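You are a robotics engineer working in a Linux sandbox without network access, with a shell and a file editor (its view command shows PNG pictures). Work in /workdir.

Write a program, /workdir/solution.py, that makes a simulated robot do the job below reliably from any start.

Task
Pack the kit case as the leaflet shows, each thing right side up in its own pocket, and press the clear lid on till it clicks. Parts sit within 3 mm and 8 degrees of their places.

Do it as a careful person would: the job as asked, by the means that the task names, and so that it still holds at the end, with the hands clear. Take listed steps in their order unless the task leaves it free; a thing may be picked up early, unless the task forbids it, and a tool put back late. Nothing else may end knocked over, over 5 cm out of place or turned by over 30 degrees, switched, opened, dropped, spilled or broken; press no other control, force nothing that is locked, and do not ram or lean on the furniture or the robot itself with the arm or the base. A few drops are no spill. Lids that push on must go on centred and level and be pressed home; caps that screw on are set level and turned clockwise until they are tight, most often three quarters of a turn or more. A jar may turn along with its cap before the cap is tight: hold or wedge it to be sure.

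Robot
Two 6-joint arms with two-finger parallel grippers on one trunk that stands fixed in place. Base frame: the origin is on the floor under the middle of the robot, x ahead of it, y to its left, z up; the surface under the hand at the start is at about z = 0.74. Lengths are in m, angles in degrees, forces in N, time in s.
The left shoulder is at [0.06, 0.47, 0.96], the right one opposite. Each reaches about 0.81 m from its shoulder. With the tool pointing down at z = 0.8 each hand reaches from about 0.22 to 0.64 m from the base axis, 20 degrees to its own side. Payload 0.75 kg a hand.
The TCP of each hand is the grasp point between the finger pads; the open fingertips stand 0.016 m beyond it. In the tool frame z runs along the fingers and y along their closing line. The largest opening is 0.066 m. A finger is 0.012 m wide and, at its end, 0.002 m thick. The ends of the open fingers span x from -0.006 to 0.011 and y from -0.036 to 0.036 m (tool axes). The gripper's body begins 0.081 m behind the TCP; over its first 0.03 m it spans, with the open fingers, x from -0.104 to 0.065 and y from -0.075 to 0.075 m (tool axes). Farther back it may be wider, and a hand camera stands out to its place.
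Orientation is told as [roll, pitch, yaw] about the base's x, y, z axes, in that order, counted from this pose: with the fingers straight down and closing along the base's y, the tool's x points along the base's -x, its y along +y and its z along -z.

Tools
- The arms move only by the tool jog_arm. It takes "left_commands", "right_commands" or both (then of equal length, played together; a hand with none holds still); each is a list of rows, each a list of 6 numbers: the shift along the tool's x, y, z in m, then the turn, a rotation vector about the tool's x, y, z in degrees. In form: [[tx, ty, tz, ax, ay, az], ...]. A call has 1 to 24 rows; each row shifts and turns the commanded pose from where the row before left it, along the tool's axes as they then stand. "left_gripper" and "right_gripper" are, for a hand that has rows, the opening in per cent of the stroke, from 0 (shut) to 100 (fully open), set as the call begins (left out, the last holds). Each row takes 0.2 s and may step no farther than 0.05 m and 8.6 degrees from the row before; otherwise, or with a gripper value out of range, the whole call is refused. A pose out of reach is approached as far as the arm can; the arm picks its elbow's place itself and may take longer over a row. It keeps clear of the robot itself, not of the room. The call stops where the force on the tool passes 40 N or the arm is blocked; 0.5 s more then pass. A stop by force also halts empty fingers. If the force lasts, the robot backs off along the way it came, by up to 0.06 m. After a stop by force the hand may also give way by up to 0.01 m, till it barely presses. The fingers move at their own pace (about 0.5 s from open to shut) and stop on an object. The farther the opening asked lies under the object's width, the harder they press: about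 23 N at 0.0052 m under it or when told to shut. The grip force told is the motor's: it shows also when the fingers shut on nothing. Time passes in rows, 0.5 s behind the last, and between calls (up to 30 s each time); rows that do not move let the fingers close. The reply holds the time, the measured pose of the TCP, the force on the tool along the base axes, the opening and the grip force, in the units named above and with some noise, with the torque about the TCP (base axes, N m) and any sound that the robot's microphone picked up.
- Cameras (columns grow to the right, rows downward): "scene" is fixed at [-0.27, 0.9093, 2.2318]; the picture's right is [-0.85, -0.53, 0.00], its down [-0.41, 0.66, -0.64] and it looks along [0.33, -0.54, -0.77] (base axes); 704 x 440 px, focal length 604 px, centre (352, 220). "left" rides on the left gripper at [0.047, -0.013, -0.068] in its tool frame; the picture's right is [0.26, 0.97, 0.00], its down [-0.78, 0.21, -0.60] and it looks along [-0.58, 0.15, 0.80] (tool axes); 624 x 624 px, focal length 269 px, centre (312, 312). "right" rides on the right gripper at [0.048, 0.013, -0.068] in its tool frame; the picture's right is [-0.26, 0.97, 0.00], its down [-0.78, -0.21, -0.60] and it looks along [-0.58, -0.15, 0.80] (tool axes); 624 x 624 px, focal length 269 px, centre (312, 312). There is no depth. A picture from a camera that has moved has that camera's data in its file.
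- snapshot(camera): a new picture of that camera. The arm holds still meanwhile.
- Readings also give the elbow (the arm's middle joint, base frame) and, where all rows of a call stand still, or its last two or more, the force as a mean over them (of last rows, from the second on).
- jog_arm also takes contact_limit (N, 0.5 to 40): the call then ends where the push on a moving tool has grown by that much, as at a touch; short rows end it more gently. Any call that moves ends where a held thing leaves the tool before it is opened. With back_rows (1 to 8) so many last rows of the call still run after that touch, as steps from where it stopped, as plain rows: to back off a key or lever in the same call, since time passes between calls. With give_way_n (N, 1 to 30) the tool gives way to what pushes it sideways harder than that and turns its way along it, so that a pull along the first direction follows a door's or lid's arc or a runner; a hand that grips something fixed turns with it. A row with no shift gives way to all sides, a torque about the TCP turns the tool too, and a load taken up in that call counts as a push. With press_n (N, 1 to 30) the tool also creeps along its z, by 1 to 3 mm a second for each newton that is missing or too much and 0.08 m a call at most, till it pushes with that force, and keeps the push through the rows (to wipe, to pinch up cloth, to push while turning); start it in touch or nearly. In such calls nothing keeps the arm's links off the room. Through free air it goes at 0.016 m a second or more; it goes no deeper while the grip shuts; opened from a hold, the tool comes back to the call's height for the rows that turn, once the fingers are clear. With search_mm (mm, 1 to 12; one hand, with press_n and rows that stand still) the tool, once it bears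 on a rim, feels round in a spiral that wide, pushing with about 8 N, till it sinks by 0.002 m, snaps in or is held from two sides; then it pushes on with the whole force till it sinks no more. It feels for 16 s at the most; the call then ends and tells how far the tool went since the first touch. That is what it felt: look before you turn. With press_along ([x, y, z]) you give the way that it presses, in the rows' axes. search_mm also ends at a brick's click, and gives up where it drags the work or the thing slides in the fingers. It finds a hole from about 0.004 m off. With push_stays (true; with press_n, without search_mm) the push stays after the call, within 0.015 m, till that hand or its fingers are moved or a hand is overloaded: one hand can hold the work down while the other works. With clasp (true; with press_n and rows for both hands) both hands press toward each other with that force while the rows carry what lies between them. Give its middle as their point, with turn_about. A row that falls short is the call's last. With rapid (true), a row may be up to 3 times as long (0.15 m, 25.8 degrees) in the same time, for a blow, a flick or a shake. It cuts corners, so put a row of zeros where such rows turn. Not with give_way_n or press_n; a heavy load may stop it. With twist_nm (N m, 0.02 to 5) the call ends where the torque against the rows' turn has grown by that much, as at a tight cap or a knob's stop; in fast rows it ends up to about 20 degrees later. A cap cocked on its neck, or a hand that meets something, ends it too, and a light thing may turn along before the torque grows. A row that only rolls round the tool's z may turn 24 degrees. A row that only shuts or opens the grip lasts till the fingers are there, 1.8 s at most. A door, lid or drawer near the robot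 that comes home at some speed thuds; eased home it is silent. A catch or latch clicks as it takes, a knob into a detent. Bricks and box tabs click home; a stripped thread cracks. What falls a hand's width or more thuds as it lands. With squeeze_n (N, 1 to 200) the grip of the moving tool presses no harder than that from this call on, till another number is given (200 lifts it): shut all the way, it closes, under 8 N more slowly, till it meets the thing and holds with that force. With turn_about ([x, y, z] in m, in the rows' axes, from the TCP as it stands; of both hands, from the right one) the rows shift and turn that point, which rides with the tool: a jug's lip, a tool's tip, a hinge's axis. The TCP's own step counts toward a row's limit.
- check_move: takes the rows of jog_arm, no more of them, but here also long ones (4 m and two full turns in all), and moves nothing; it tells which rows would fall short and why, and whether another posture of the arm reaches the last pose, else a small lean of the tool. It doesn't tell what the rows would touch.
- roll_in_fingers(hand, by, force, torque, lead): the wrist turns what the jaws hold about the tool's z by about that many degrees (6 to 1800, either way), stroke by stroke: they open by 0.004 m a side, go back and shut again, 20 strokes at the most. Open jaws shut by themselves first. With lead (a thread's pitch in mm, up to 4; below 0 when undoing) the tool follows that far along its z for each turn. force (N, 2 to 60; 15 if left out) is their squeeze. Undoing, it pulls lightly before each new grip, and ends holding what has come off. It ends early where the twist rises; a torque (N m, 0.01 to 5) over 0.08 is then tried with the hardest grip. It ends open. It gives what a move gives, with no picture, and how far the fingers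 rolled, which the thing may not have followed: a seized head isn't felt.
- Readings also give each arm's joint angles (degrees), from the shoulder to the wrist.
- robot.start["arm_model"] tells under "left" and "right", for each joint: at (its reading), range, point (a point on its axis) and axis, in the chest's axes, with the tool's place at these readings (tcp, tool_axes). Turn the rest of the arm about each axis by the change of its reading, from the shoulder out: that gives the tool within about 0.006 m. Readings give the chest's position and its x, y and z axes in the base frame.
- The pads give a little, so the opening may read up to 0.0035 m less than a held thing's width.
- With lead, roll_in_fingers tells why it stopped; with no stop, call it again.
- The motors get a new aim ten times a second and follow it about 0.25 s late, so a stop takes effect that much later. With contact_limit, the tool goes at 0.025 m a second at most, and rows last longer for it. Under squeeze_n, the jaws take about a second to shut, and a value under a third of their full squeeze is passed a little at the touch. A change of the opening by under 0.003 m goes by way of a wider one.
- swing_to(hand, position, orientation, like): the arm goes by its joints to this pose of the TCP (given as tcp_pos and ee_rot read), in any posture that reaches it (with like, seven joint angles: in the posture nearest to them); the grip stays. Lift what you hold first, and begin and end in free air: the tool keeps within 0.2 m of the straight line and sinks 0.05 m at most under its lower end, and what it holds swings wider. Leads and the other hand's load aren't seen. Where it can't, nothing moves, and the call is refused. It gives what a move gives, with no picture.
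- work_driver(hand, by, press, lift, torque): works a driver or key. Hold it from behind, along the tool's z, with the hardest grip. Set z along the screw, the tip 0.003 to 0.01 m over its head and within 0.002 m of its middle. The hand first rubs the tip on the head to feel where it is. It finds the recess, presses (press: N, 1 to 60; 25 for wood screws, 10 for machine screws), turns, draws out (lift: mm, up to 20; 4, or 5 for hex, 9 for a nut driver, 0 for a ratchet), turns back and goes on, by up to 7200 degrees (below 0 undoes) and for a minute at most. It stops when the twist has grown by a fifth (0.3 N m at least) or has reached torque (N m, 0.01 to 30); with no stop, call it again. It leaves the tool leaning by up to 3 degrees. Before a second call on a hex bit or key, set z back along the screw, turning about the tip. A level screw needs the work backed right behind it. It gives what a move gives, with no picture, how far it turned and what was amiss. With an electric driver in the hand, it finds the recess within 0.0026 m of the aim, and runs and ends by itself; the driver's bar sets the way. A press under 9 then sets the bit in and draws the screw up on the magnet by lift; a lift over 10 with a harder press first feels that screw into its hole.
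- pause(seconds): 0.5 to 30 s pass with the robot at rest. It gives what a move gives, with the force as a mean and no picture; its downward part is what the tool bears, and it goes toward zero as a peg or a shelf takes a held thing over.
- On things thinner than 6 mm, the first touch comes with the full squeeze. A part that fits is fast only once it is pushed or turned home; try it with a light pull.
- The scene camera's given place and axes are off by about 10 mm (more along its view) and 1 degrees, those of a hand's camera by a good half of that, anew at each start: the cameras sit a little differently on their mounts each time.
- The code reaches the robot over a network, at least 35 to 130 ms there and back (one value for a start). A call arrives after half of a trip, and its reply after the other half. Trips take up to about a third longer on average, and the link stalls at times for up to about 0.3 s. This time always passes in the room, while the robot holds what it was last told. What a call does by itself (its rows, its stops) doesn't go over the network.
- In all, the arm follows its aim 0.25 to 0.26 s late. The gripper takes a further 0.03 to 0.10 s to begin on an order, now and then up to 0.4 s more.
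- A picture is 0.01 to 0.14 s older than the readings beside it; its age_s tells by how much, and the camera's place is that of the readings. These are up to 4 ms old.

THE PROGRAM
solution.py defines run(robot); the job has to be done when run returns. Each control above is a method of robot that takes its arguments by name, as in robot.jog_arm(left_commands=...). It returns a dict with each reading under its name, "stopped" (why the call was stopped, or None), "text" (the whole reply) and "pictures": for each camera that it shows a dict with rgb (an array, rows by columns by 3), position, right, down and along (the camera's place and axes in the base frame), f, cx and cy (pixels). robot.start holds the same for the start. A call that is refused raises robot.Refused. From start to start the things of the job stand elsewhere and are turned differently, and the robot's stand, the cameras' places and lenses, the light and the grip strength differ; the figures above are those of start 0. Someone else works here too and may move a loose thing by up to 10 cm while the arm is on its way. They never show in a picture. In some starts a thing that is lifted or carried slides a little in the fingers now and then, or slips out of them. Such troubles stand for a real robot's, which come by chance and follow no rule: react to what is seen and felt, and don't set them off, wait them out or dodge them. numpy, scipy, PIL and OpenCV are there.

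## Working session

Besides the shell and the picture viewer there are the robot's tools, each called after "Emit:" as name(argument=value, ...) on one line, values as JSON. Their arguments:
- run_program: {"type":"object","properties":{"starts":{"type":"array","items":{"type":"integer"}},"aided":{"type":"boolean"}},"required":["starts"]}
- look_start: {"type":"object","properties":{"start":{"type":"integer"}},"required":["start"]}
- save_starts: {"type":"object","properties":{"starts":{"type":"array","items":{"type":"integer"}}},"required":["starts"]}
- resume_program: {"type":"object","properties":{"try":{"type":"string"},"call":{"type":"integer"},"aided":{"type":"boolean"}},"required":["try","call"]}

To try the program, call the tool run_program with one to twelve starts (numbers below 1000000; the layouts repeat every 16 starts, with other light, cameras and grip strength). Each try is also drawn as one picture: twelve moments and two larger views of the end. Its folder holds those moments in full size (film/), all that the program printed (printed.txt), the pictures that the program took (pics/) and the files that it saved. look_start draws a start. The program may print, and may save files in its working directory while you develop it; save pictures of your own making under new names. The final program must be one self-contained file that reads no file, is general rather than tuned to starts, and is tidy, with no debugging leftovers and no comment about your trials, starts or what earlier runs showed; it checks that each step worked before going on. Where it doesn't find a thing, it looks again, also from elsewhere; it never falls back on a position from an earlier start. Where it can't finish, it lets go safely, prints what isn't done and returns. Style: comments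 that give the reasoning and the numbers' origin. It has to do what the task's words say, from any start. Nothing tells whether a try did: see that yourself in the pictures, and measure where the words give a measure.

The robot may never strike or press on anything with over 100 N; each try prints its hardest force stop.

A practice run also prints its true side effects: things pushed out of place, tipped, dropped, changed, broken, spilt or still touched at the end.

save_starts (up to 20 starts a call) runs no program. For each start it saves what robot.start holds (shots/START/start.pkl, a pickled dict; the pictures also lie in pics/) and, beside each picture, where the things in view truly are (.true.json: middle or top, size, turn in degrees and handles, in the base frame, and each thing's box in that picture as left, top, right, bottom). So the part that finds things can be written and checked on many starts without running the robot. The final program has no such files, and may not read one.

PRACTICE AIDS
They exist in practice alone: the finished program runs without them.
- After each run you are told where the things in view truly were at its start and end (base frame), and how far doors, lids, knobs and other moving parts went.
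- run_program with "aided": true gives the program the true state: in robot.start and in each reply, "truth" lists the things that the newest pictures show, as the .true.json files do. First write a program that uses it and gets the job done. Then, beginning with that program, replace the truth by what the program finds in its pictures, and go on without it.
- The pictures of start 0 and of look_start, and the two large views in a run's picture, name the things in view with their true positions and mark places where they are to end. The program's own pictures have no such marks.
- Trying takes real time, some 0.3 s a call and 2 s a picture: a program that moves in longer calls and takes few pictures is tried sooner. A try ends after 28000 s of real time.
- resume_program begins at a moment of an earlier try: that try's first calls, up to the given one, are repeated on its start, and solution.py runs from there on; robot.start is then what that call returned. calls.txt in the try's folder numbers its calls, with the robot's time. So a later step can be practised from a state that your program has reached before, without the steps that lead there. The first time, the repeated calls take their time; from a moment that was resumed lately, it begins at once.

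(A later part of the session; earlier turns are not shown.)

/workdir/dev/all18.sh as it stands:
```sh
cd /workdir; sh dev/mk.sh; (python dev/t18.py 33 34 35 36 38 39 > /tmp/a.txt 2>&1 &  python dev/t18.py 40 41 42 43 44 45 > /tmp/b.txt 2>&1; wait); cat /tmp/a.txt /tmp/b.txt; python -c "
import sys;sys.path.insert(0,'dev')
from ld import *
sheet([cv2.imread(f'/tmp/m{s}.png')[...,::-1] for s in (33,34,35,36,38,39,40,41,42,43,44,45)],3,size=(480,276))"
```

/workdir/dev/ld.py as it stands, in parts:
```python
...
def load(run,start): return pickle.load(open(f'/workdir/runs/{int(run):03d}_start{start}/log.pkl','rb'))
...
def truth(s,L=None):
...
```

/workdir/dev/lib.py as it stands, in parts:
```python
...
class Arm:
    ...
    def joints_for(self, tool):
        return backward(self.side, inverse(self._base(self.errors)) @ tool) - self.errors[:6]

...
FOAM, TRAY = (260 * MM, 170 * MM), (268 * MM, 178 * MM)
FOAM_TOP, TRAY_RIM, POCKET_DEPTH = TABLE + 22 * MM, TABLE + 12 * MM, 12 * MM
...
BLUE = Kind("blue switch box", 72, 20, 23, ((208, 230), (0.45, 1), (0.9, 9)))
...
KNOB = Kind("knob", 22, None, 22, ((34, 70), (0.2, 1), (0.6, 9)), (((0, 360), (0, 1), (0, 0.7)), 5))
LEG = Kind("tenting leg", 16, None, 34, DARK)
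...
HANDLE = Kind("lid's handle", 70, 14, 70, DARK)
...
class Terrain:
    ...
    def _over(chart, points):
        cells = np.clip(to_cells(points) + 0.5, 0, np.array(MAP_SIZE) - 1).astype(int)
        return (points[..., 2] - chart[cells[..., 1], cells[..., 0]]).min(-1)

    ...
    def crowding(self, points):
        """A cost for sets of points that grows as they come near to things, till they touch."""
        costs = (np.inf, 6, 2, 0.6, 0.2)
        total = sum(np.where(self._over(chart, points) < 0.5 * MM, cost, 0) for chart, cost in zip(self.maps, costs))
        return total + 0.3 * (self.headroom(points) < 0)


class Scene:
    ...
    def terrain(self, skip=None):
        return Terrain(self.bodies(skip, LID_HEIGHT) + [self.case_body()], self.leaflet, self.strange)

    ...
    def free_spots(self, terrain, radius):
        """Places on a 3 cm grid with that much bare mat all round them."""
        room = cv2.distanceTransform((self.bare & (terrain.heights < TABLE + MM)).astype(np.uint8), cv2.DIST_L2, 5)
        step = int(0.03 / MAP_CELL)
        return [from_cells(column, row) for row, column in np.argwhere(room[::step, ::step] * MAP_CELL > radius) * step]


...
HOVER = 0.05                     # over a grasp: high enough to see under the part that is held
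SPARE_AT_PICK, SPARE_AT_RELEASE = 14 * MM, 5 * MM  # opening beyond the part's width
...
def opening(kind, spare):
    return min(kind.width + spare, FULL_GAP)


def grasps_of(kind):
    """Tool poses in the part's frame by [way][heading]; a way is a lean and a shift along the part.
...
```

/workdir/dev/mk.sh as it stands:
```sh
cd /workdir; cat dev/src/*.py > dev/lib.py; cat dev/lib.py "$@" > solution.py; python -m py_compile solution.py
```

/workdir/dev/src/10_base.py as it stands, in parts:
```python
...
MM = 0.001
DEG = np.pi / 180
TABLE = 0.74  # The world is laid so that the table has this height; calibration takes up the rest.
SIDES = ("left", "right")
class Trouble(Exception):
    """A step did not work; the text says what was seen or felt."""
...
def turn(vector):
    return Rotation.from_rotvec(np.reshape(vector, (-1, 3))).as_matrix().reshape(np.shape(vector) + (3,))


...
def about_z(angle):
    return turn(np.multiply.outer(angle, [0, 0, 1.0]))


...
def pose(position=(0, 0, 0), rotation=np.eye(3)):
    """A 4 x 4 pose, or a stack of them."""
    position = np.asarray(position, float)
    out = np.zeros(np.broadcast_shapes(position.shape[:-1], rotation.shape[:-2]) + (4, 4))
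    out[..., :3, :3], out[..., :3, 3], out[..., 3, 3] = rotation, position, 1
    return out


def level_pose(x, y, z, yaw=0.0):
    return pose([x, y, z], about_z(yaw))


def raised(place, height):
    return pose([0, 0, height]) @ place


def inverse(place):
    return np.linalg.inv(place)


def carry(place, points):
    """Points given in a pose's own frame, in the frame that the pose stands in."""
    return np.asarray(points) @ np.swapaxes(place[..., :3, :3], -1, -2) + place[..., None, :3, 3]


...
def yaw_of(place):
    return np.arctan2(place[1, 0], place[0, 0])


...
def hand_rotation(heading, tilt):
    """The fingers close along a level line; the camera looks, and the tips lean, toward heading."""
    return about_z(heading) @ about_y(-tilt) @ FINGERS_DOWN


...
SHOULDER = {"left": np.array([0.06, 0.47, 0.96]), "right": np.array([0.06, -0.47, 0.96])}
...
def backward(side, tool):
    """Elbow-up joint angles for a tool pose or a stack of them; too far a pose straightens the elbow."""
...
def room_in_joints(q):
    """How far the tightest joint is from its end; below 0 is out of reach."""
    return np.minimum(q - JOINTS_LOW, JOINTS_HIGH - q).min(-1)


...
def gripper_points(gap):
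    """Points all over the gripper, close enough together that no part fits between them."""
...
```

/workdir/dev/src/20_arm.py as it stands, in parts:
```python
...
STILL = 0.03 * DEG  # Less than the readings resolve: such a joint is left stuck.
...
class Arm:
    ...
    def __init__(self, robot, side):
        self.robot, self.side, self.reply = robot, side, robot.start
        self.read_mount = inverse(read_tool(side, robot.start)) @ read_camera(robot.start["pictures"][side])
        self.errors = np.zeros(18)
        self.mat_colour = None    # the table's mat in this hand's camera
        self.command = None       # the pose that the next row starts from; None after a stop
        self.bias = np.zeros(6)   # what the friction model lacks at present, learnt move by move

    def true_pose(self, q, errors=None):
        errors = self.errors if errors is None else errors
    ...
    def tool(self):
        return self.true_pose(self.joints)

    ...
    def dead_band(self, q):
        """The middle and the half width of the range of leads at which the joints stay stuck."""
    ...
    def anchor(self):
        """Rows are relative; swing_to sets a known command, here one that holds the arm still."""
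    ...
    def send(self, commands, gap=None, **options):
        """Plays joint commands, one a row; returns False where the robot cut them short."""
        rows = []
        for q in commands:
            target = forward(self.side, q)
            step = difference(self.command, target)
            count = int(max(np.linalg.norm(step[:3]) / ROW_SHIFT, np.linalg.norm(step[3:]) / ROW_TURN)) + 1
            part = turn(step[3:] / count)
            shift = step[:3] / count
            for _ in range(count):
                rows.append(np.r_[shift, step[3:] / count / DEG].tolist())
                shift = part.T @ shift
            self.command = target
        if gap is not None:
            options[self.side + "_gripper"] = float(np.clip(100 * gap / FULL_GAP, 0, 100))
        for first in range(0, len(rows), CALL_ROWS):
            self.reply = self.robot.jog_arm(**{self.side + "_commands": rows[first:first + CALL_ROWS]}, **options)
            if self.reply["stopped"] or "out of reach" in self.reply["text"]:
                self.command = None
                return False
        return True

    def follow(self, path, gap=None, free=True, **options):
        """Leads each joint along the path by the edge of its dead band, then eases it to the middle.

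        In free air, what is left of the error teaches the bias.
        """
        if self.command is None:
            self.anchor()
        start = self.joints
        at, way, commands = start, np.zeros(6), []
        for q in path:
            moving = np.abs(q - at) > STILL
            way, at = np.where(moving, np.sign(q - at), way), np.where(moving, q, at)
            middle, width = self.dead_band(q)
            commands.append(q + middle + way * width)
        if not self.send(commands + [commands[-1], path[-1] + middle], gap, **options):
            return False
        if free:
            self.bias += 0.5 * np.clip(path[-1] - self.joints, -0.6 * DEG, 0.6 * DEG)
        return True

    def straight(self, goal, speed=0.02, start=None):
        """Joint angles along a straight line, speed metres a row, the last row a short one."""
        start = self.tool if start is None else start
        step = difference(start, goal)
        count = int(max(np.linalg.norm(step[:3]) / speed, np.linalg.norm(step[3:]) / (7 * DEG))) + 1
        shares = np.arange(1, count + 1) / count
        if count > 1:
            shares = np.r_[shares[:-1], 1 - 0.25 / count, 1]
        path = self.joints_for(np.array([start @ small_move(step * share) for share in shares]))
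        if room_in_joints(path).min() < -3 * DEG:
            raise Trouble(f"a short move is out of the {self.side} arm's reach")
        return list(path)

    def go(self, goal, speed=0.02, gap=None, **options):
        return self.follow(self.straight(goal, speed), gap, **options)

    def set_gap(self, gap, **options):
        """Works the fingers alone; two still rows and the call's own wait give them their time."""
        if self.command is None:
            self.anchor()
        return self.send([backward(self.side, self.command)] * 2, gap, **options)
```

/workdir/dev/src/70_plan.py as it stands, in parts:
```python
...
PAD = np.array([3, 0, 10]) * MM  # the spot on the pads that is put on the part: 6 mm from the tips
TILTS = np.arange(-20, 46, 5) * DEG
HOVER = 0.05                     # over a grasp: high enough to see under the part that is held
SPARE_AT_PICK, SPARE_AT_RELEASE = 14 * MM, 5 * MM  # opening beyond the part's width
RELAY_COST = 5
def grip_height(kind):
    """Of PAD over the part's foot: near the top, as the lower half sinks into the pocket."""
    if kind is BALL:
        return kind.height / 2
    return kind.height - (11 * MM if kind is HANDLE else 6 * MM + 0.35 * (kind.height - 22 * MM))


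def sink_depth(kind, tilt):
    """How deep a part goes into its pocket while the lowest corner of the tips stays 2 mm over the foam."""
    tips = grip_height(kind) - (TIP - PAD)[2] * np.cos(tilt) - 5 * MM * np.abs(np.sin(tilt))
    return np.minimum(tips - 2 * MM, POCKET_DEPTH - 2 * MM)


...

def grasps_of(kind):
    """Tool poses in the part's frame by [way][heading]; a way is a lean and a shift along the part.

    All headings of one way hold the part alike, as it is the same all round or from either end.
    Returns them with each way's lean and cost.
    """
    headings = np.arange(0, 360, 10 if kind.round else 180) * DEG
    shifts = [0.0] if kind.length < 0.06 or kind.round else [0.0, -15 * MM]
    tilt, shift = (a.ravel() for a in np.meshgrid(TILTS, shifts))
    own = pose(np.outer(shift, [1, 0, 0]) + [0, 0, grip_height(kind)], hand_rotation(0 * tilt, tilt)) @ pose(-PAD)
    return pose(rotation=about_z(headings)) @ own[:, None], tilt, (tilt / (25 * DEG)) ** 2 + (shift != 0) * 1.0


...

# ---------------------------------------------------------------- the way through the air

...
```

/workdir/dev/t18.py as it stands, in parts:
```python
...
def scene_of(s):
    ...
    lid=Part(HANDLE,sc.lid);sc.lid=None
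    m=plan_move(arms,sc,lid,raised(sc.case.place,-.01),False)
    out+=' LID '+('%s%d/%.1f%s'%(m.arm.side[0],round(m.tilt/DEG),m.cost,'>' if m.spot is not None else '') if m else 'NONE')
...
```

View /tmp/a.png

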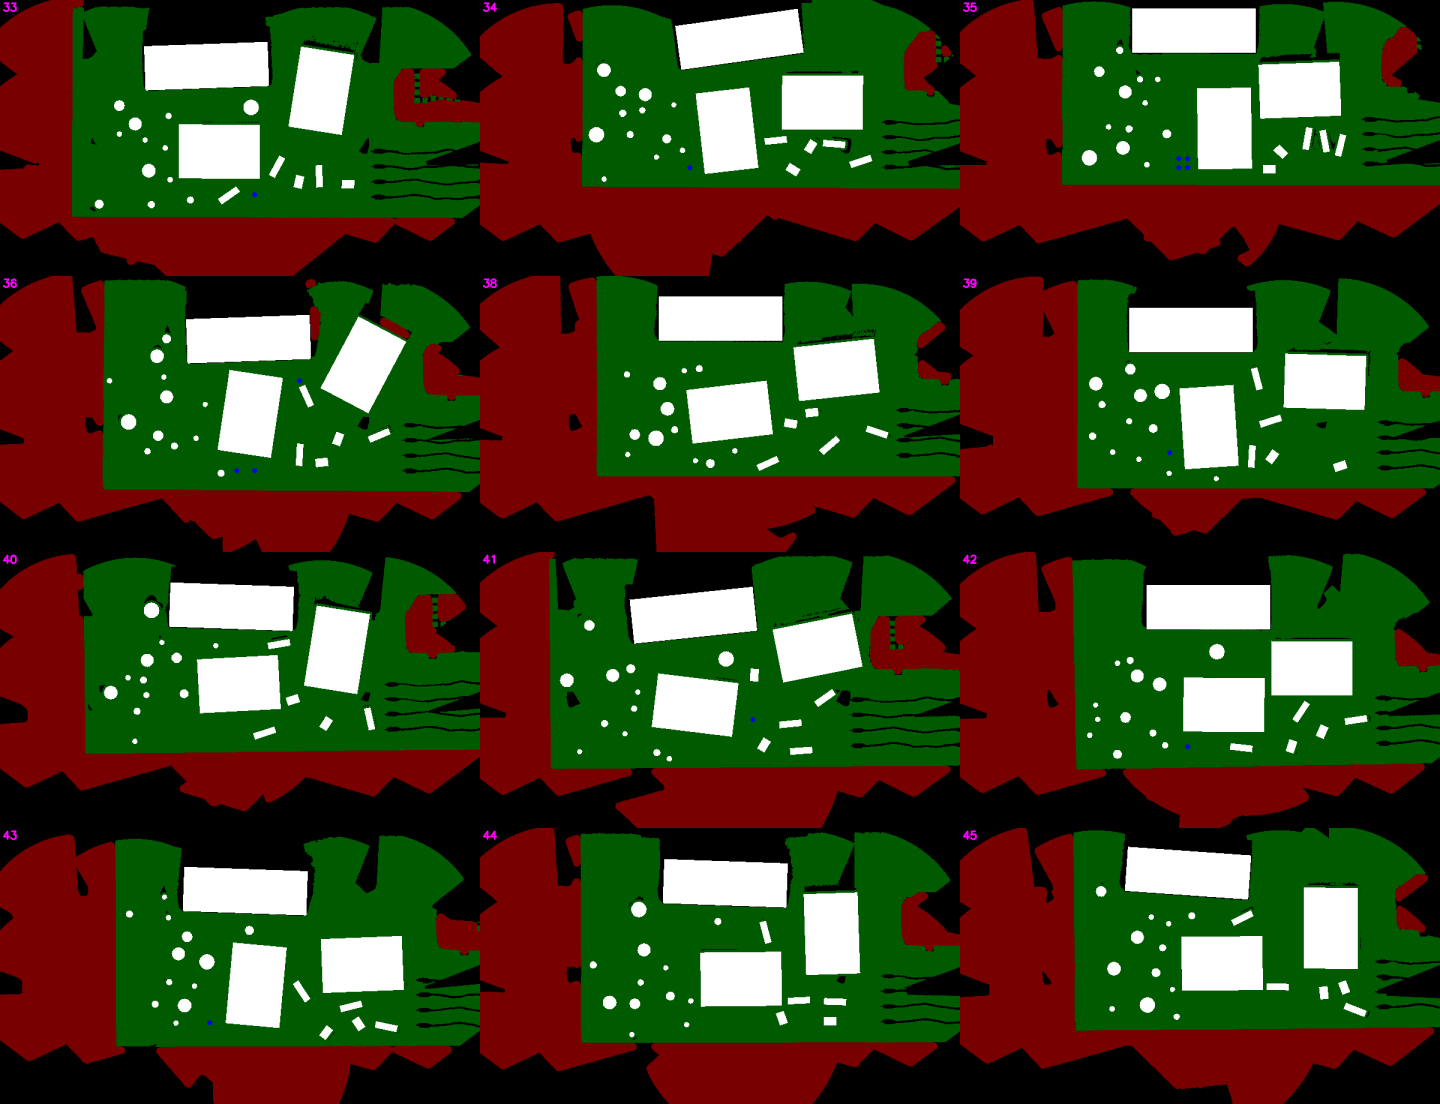

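```bash
cd /workdir && cat > dev/t19.py <<'E'
import sys;sys.path.insert(0,'dev')
from t18 import *
for s,kind in ((35,KNOB),(40,BLUE),(45,BLUE),(45,KNOB),(38,KNOB),(34,LEG)):
    sc,arms=scene_of(s)
    for p in sc.loose:
        if p.kind is not kind: continue
        r=[np.linalg.norm(p.place[:2,3]-SHOULDER[a.side][:2]) for a in arms]
        if min(r)<.6:continue
        print(s,kind.name,p.place[:2,3],round(yaw_of(p.place)/DEG),np.round(r,3),'leaflet',(inverse(sc.leaflet)@p.place)[:2,3])
        T=sc.terrain(p);g,tl,_=grasps_of(kind)
        for a in arms:
            tools=p.place@g;room=room_in_joints(a.joints_for(tools));room2=room_in_joints(a.joints_for(raised(tools,HOVER)))
            for w,h in np.argwhere(room>-10*DEG)[:: 1 if not kind.round else 3][:6]:
                P=gripper_points(opening(kind,SPARE_AT_PICK));X=carry(tools[w,h],P);c=T._over(T.maps[0],X[:,None])
                print('   ',a.side,round(tl[w]/DEG),h,'room %.1f %.1f'%(room[w,h]/DEG,room2[w,h]/DEG),'clear %.0f'%(c.min()*1e3),P[c.argmin()]*1e3)
import pickle
print(pickle.load(open('shots/0/start.pkl','rb'))['arm_model']['left'])
E
python dev/t19.py
```

```text
35 knob [0.75 0.23] 0 [0.73 0.98] leaflet [0.01 0.25]
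    left 40 34 room -8.1 -2.4 clear 4 [ 67.  27. -73.]
    left 45 32 room -8.4 -2.2 clear -5 [ 67.   -5.4 -73. ]
    left 45 35 room -3.7 2.1 clear 8 [  8. -18.  16.]
40 blue switch box [ 0.61 -0.17] 100 [0.85 0.63] leaflet [-0.05 -0.16]
    right 30 0 room -8.8 -4.4 clear -2 [ 21.71 -80.   -75.  ]
    right 35 0 room -7.9 -2.8 clear -2 [ 11.43 -80.   -75.  ]
    right 40 0 room -8.0 -2.3 clear -5 [ 67.  27. -73.]
    right 45 0 room -8.9 -2.6 clear -14 [ 67.  27. -73.]
    right 25 0 room -8.0 -5.4 clear 7 [ 11.43 -80.   -75.  ]
    right 30 0 room -6.7 -2.2 clear 8 [  1.14 -80.   -75.  ]
45 blue switch box [ 0.62 -0.18] 116 [0.86 0.63] leaflet [-0.06 -0.19]
45 knob [0.52 0.08] 0 [0.6  0.72] leaflet [-0.18  0.07]
    left -20 5 room -8.1 -8.6 clear 9 [ -2. -18.  16.]
    left -20 8 room 8.2 12.9 clear 9 [ -2. -18.  16.]
    left -20 11 room 14.9 20.0 clear 9 [ -2. -18.  16.]
    left -20 14 room -9.2 -9.2 clear 9 [ -2. -18.  16.]
    left -20 17 room 14.9 20.0 clear 9 [ -2. -18.  16.]
    left -20 20 room 8.3 12.9 clear 9 [ -2. -18.  16.]
    right 35 4 room -9.7 -4.3 clear 8 [  8. -18.  16.]
    right 40 3 room -6.2 -0.6 clear 8 [  8. -18.  16.]
    right 40 6 room -2.7 2.8 clear 8 [  8. -18.  16.]
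    right 45 3 room -2.5 3.4 clear 7 [ 67. -27. -73.]
    right 45 6 room 0.3 6.1 clear 7 [ 67. -27. -73.]
45 knob [ 0.63 -0.01] 0 [0.74 0.73] leaflet [-0.07 -0.02]
    left 45 32 room -8.7 -2.4 clear 8 [  8. -18.  16.]
    right 40 3 room -6.3 -0.6 clear 8 [  8. -18.  16.]
    right 45 2 room -5.1 0.9 clear 7 [ 67. -27. -73.]
    right 45 5 room -2.6 3.2 clear 7 [ 67.    5.4 -73. ]
38 knob [0.61 0.03] 0 [0.71 0.74] leaflet [-0.09  0.07]
    left 35 30 room -6.0 -1.0 clear 8 [  8. -18.  16.]
    left 35 33 room -2.1 2.9 clear -5 [ 16.89  33.33 -16.  ]
    left 40 30 room -1.3 4.1 clear 5 [ 22.33  22.58 -36.  ]
    left 40 33 room 1.7 7.0 clear -7 [ 16.89  33.33 -16.  ]
    left 45 29 room -3.3 2.4 clear 8 [  8. -18.  16.]
    left 45 32 room 4.0 8.5 clear -7 [ 18.  28. -20.]
    right 45 4 room -8.6 -2.4 clear 7 [ 67. -27. -73.]
34 tenting leg [0.57 0.11] 0 [0.62 0.77] leaflet [-0.11  0.25]
    left -20 8 room -1.4 2.3 clear 16 [ -2. -15.  16.]
    left -20 11 room 9.4 13.9 clear 16 [ -2. -15.  16.]
    left -20 14 room -5.4 -5.7 clear 16 [ -2. -15.  16.]
    left -20 17 room 11.1 15.7 clear 16 [ -2. -15.  16.]
    left -20 20 room 3.3 7.4 clear 16 [ -2. -15.  16.]
    left -15 9 room 0.7 4.3 clear 17 [ -2. -15.  16.]
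{'at': [51.34, 14.37, 0.0, 82.69, 0.05, 83.61, 51.27], 'range': [[-175.0, 175.0], [-104.0, 70.0], [0.0, 0.0], [2.0, 178.0], [-175.0, 175.0], [-105.0, 126.0], [-175.0, 175.0]], 'point': [[0.06, 0.47, -0.048], [0.06, 0.47, 0.0], [0.06, 0.47, 0.0], [0.1425, 0.3668, 0.2758], [0.2665, 0.2118, 0.2513], [0.3285, 0.1343, 0.239], [0.3277, 0.1352, 0.1343]], 'axis': [[0.0, 0.0, -1.0], [0.7809, 0.6247, 0.0], [0.0, 0.0, 0.0], [0.7809, 0.6247, 0.0], [-0.62, 0.7749, 0.1228], [0.7808, 0.6248, -0.0009], [0.008, -0.0086, 0.9999]], 'slides': [False, False, False, False, False, False, False], 'tcp': [0.327, 0.1361, 0.0393], 'tool_axes': [[-1.0, 0.0003, 0.0072], [0.0004, 1.0, 0.0086], [-0.0072, 0.0086, -0.9999]]}
```

```bash
cd /workdir && python - <<'E'
p='dev/src/20_arm.py';s=open(p).read()
a=s.index("    def follow(");b=s.index("    def straight(")
s=s[:a]+'''    def follow(self, path, gap=None, free=True, **options):
        """Leads each joint along the path by the edge of its dead band, then eases it to the middle.

        A joint that need not move keeps its command. In free air, what is left of the error
        teaches the bias.
        """
        if self.command is None:
            self.anchor()
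        at, way, kept, commands = self.joints, np.zeros(6), backward(self.side, self.command), []
        for q in path:
            moving = np.abs(q - at) > STILL
            way, at = np.where(moving, np.sign(q - at), way), np.where(moving, q, at)
            middle, width = self.dead_band(q)
            commands.append(np.where(way == 0, kept, q + middle + way * width))
        self.send(commands + [commands[-1], commands[-1] - way * width], gap, **options)
        if free:
            self.bias += 0.5 * np.clip(path[-1] - self.joints, -0.6 * DEG, 0.6 * DEG) * (way != 0)

'''+s[b:]
s=s.replace('''"""Plays joint commands, one a row; returns False where the robot cut them short."""''','''"""Plays joint commands, one a row."""''')
s=s.replace('''                self.command = None
                return False
        return True
''','''                self.command = None
                raise Trouble(f"the {self.side} arm stopped short: {self.reply['stopped'] or 'out of reach'}")
''')
s=s.replace("        return self.follow(self.straight(goal, speed), gap, **options)",'''        self.follow(self.straight(goal, speed), gap, **options)

    def reach(self, goal, within, gap=None):
        """Goes there, and makes up for what friction has left, up to twice."""
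        self.go(goal, gap=gap)
        for _ in range(2):
            if np.linalg.norm(self.tool[:3, 3] - goal[:3, 3]) > within:
                self.go(goal)''')
s=s.replace("        return self.send([backward(self.side, self.command)] * 2","        self.send([backward(self.side, self.command)] * 2")
open(p,'w').write(s)

p='dev/src/70_plan.py';s=open(p).read()
a=s.index("def grasps_of(");b=s.index("# ---------------------------------------------------------------- the way through")
s=s[:a]+'''def ways_of(kind):
    """The ways to hold a part: the tool's pose in its frame, the lean, and a cost for each."""
    shifts = [0.0] if kind.length < 0.06 else [0.0, -15 * MM]  # a long one may be taken nearer by
    tilt, shift = (a.ravel() for a in np.meshgrid(TILTS, shifts))
    grasps = pose(np.outer(shift, [1, 0, 0]) + [0, 0, grip_height(kind)], hand_rotation(0 * tilt, tilt)) @ pose(-PAD)
    return grasps, tilt, (tilt / (25 * DEG)) ** 2 + (shift != 0) * 1.0


def turns_of(kind, rolls=(0,)):
    """The turns that leave a part as it is, each rolled about the grip, and a cost for each.

    The pads square up a part that they meet rolled, so it ends up in the fingers all the same.
    """
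    heading, roll = (a.ravel() * DEG for a in np.meshgrid(np.arange(0, 360, 10 if kind.round else 180), rolls))
    grip = pose([0, 0, grip_height(kind)])
    rolled = grip @ pose(rotation=turn(np.outer(roll, [1, 0, 0]))) @ inverse(grip)
    return pose(rotation=about_z(heading)) @ rolled, np.abs(roll) / DEG * 0.7


def grasp_costs(arm, tools, terrain, gap):
    """How awkward each of the tool poses is; infinite where out of reach or in something's way."""
    q = arm.joints_for(tools)
    room = np.minimum(room_in_joints(q), room_in_joints(arm.joints_for(raised(tools, HOVER))))
    costs = np.full(room.shape, np.inf)
    fine = room > 0
    # A hand that looks outward has its camera on the free side and its wrist far from any end.
    costs[fine] = (terrain.crowding(carry(tools[fine], gripper_points(gap))) + np.exp(-room[fine] / (8 * DEG))
                   + 0.2 * q[fine][:, 5] ** 2 + 0.5 * q[fine][:, 3] ** 2)
    return costs


class Move:
    """An arm takes a part at place @ take @ grasp and lets it go at goal @ leave @ grasp.

    spot is the goal where that is only a stop on the way.
    """

    def __init__(self, cost, arm, grasp, tilt, take, leave, spot):
        self.cost, self.arm, self.grasp, self.tilt = cost, arm, grasp, tilt
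        self.take, self.leave, self.spot = take, leave, spot


def plan_move(arms, scene, part, goal):
    """The best next move of a part toward its goal, straight there or to a spot between; else None."""
    kind, terrain = part.kind, scene.terrain(skip=part)
    grasps, tilts, way_costs = ways_of(kind)

    def options(places, spare, rolls=(0,)):
        """By arm and way, the least cost of a grasp there and the turn that has it."""
        turns, turn_costs = turns_of(kind, rolls)
        tools = places @ turns @ grasps[:, None]
        costs = np.array([grasp_costs(arm, tools, terrain, opening(kind, spare)) for arm in arms]) + turn_costs
        return costs.min(2), turns[costs.argmin(2)]

    def best(start, end, spot=None):
        total = start[0] + end[0] + way_costs
        k, way = np.unravel_index(total.argmin(), total.shape)
        return Move(total[k, way], arms[k], grasps[way], tilts[way], start[1][k, way], end[1][k, way], spot)

    start = options(part.place, SPARE_AT_PICK, (0,) if kind.round else (0, -8, 8, -16, 16))
    short = (POCKET_DEPTH - sink_depth(kind, tilts)) * (kind is not HANDLE)
    end = options(pose(np.outer(short, [0, 0, 1]))[:, None] @ goal, SPARE_AT_RELEASE)
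    move = best(start, end)
    least = (start[0] + way_costs).min() + (end[0] + way_costs).min() + RELAY_COST
    if move.cost > least:
        reach = np.hypot(*TRAY) / 2 if kind is HANDLE else kind.length / 2
        spots = sorted(scene.free_spots(terrain, reach + 15 * MM),
                       key=lambda spot: max(np.linalg.norm(spot - SHOULDER[side][:2]) for side in SIDES))
        for spot in spots[:12] + spots[12:200:8]:
            for yaw in [0] if kind.round else np.arange(0, 180, 30) * DEG:
                place = level_pose(*spot, TABLE, yaw)
                between = options(place, SPARE_AT_PICK)
                first = best(start, between, place)
                first.cost += best(between, end).cost + RELAY_COST
                if first.cost < move.cost:
                    move = first
            if move.cost < least + 0.5:
                break
    return move if np.isfinite(move.cost) else None


'''+s[b:]
s=s.replace("TILTS = np.arange(-20, 46, 5) * DEG","TILTS = np.arange(-30, 56, 5) * DEG")
open(p,'w').write(s)
s=open('dev/t18.py').read().replace(",-.01),False)",",-.01))");open('dev/t18.py','w').write(s)
E
sh dev/all18.sh | python -c "
import sys,re
for l in sys.stdin:
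    print(l.split()[0],[x for x in re.findall(r'\S+ ?:\S+',l) if 'NONE' in x or float(x.split('/')[1].rstrip('>'))>6.5],l.split()[-1]) if ':' in l else print(l)"
```

```text
33 [] t3
34 ['ball:l10/7.4>', 'tent:r45/9.1', 'tent:l45/15.7'] t2
35 ['scre:l25/7.4>', 'knob:NONE'] t14
36 ['blue:r5/10.8>', 'lube:l35/9.1>'] t6
38 ['red :r40/7.0', 'knob:l45/15.1'] t2
39 [] t6
40 ['blue:r10/8.2'] t2
41 ['red :r-5/9.1>'] t3
42 [] t3
43 [] t2
44 [] t3
45 ['blue:r0/12.4', 'knob:NONE'] t2
```

```bash
cd /workdir && cat > dev/t19.py <<'E'
import sys;sys.path.insert(0,'dev')
from t18 import *
for s,kind in ((35,KNOB),(45,KNOB)):
    sc,arms=scene_of(s)
    for p in sc.loose:
        if p.kind is not kind: continue
        r=[np.linalg.norm(p.place[:2,3]-SHOULDER[a.side][:2]) for a in arms]
        if min(r)<.68:continue
        print(s,kind.name,p.place[:2,3],round(yaw_of(p.place)/DEG),np.round(r,3),'leaflet',(inverse(sc.leaflet)@p.place)[:2,3],[t['centre'] for t in truth(s) if 'knob' in t['name']])
        T=sc.terrain(p);g,tl,_=ways_of(kind);tn,_=turns_of(kind)
        for a in arms:
            print(a.errors/np.repeat([DEG, DEG, MM, DEG, MM, DEG], 3))
            tools=p.place@tn@g[:,None];room=room_in_joints(a.joints_for(tools));room2=room_in_joints(a.joints_for(raised(tools,HOVER)))
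            for w,h in np.argwhere(room>-3*DEG):
                P=gripper_points(opening(kind,SPARE_AT_PICK));X=carry(tools[w,h],P);c=T._over(T.maps[0],X[:,None])
                print('   ',a.side,round(tl[w]/DEG),h,'room %.1f %.1f'%(room[w,h]/DEG,room2[w,h]/DEG),'clear %.0f'%(c.min()*1e3),P[c.argmin()]*1e3,a.joints_for(tools[w,h])/DEG)
E
python dev/t19.py
```

```text
35 knob [0.75 0.23] 0 [0.73 0.98] leaflet [0.01 0.25] [[0.485, 0.196, 0.751], [0.747, 0.228, 0.751]]
[-1.24  0.78 -0.58  3.45 -0.89  2.39 -0.27 -0.37 -1.39 -0.14 -0.32 -0.08 -1.71  1.53 -6.67  0.17  0.28  0.41]
    left 45 34 room -2.8 3.0 clear 1 [ 59.  27. -73.] [-17.89  69.75  39.3   -4.7   26.99  -0.7 ]
    left 50 33 room -1.4 4.7 clear -14 [ 67.   16.2 -73. ] [-15.13  68.37  44.9  -34.4   21.27  35.78]
    left 50 34 room -0.3 5.7 clear -8 [ 59.  27. -73.] [-17.87  67.31  47.12  -5.7   16.62   0.31]
    left 50 35 room -1.1 4.9 clear 8 [  8. -18.  16.] [-20.62  68.13  45.42  25.02  20.31 -37.21]
    left 55 0 room -2.6 3.8 clear 1 [ 32.   -68.57 -75.  ] [-23.69  69.61  45.31  55.33  24.77 -73.84]
    left 55 33 room -0.1 3.2 clear -23 [ 67.   16.2 -73. ] [-14.86  67.14  50.53 -57.6   14.84  59.01]
    left 55 35 room -0.5 2.1 clear 1 [ 32. -80. -75.] [-20.86  66.92  51.    48.71  13.53 -60.92]
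[ 0.53 -0.93 -0.01 -1.86 -0.78 -1.5   0.27  0.37  0.28 -0.31  0.73  0.03 -7.43  2.1   4.5  -0.56 -0.42 -0.37]
45 knob [ 0.63 -0.01] 0 [0.74 0.73] leaflet [-0.07 -0.02] [[0.522, 0.077, 0.751], [0.627, -0.021, 0.751]]
[ 0.11 -0.42  0.07  2.36  1.98  0.29  0.35 -1.41  1.17  0.39  0.38  0.01 -9.31  2.66 -1.53 -0.11 -0.46 -0.25]
[ 0.81 -0.29  0.05 -1.11 -1.06 -0.74 -0.35  1.41  2.34 -0.26  0.26  0.05 -0.27  5.62 -0.08  0.14 -0.02 -0.07]
    right 45 3 room -2.1 3.7 clear 7 [ 67. -27. -73.] [ 40.08  69.14  41.42 -16.74  26.98  24.7 ]
    right 45 4 room -1.4 4.4 clear 7 [ 67.   -5.4 -73. ] [37.58 68.44 42.9   3.93 24.63 -2.92]
    right 45 5 room -2.6 3.2 clear 7 [ 67.    5.4 -73. ] [ 35.09  69.64  40.41  23.08  28.47 -28.95]
    right 50 2 room -2.6 3.6 clear -2 [ 67. -27. -73.] [ 42.96  69.59  43.22 -43.04  27.42  57.61]
    right 50 3 room -0.1 6.0 clear -2 [ 67. -27. -73.] [ 40.32  67.09  48.49 -29.26  18.12  37.26]
    right 50 4 room 0.5 4.6 clear -2 [ 67.  -16.2 -73. ] [37.55 66.46 49.83  6.39 14.71 -5.38]
    right 50 5 room -0.5 5.6 clear -2 [ 67.    5.4 -73. ] [ 34.79  67.52  47.58  36.83  20.1  -42.75]
    right 55 2 room -1.5 4.9 clear -11 [ 67. -27. -73.] [ 43.42  68.5   48.56 -62.25  23.2   76.82]
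    right 55 3 room -2.0 0.3 clear -11 [ 67. -27. -73.] [ 40.55  66.17  53.56 -57.76  11.96  65.77]
    right 55 5 room 0.4 2.7 clear -11 [ 67.    5.4 -73. ] [ 34.5   66.58  52.68  63.05  14.66 -68.99]
    right 55 6 room -2.4 4.0 clear -11 [ 67.  27. -73.] [ 31.7   69.43  46.62  63.98  26.2  -76.27]
```

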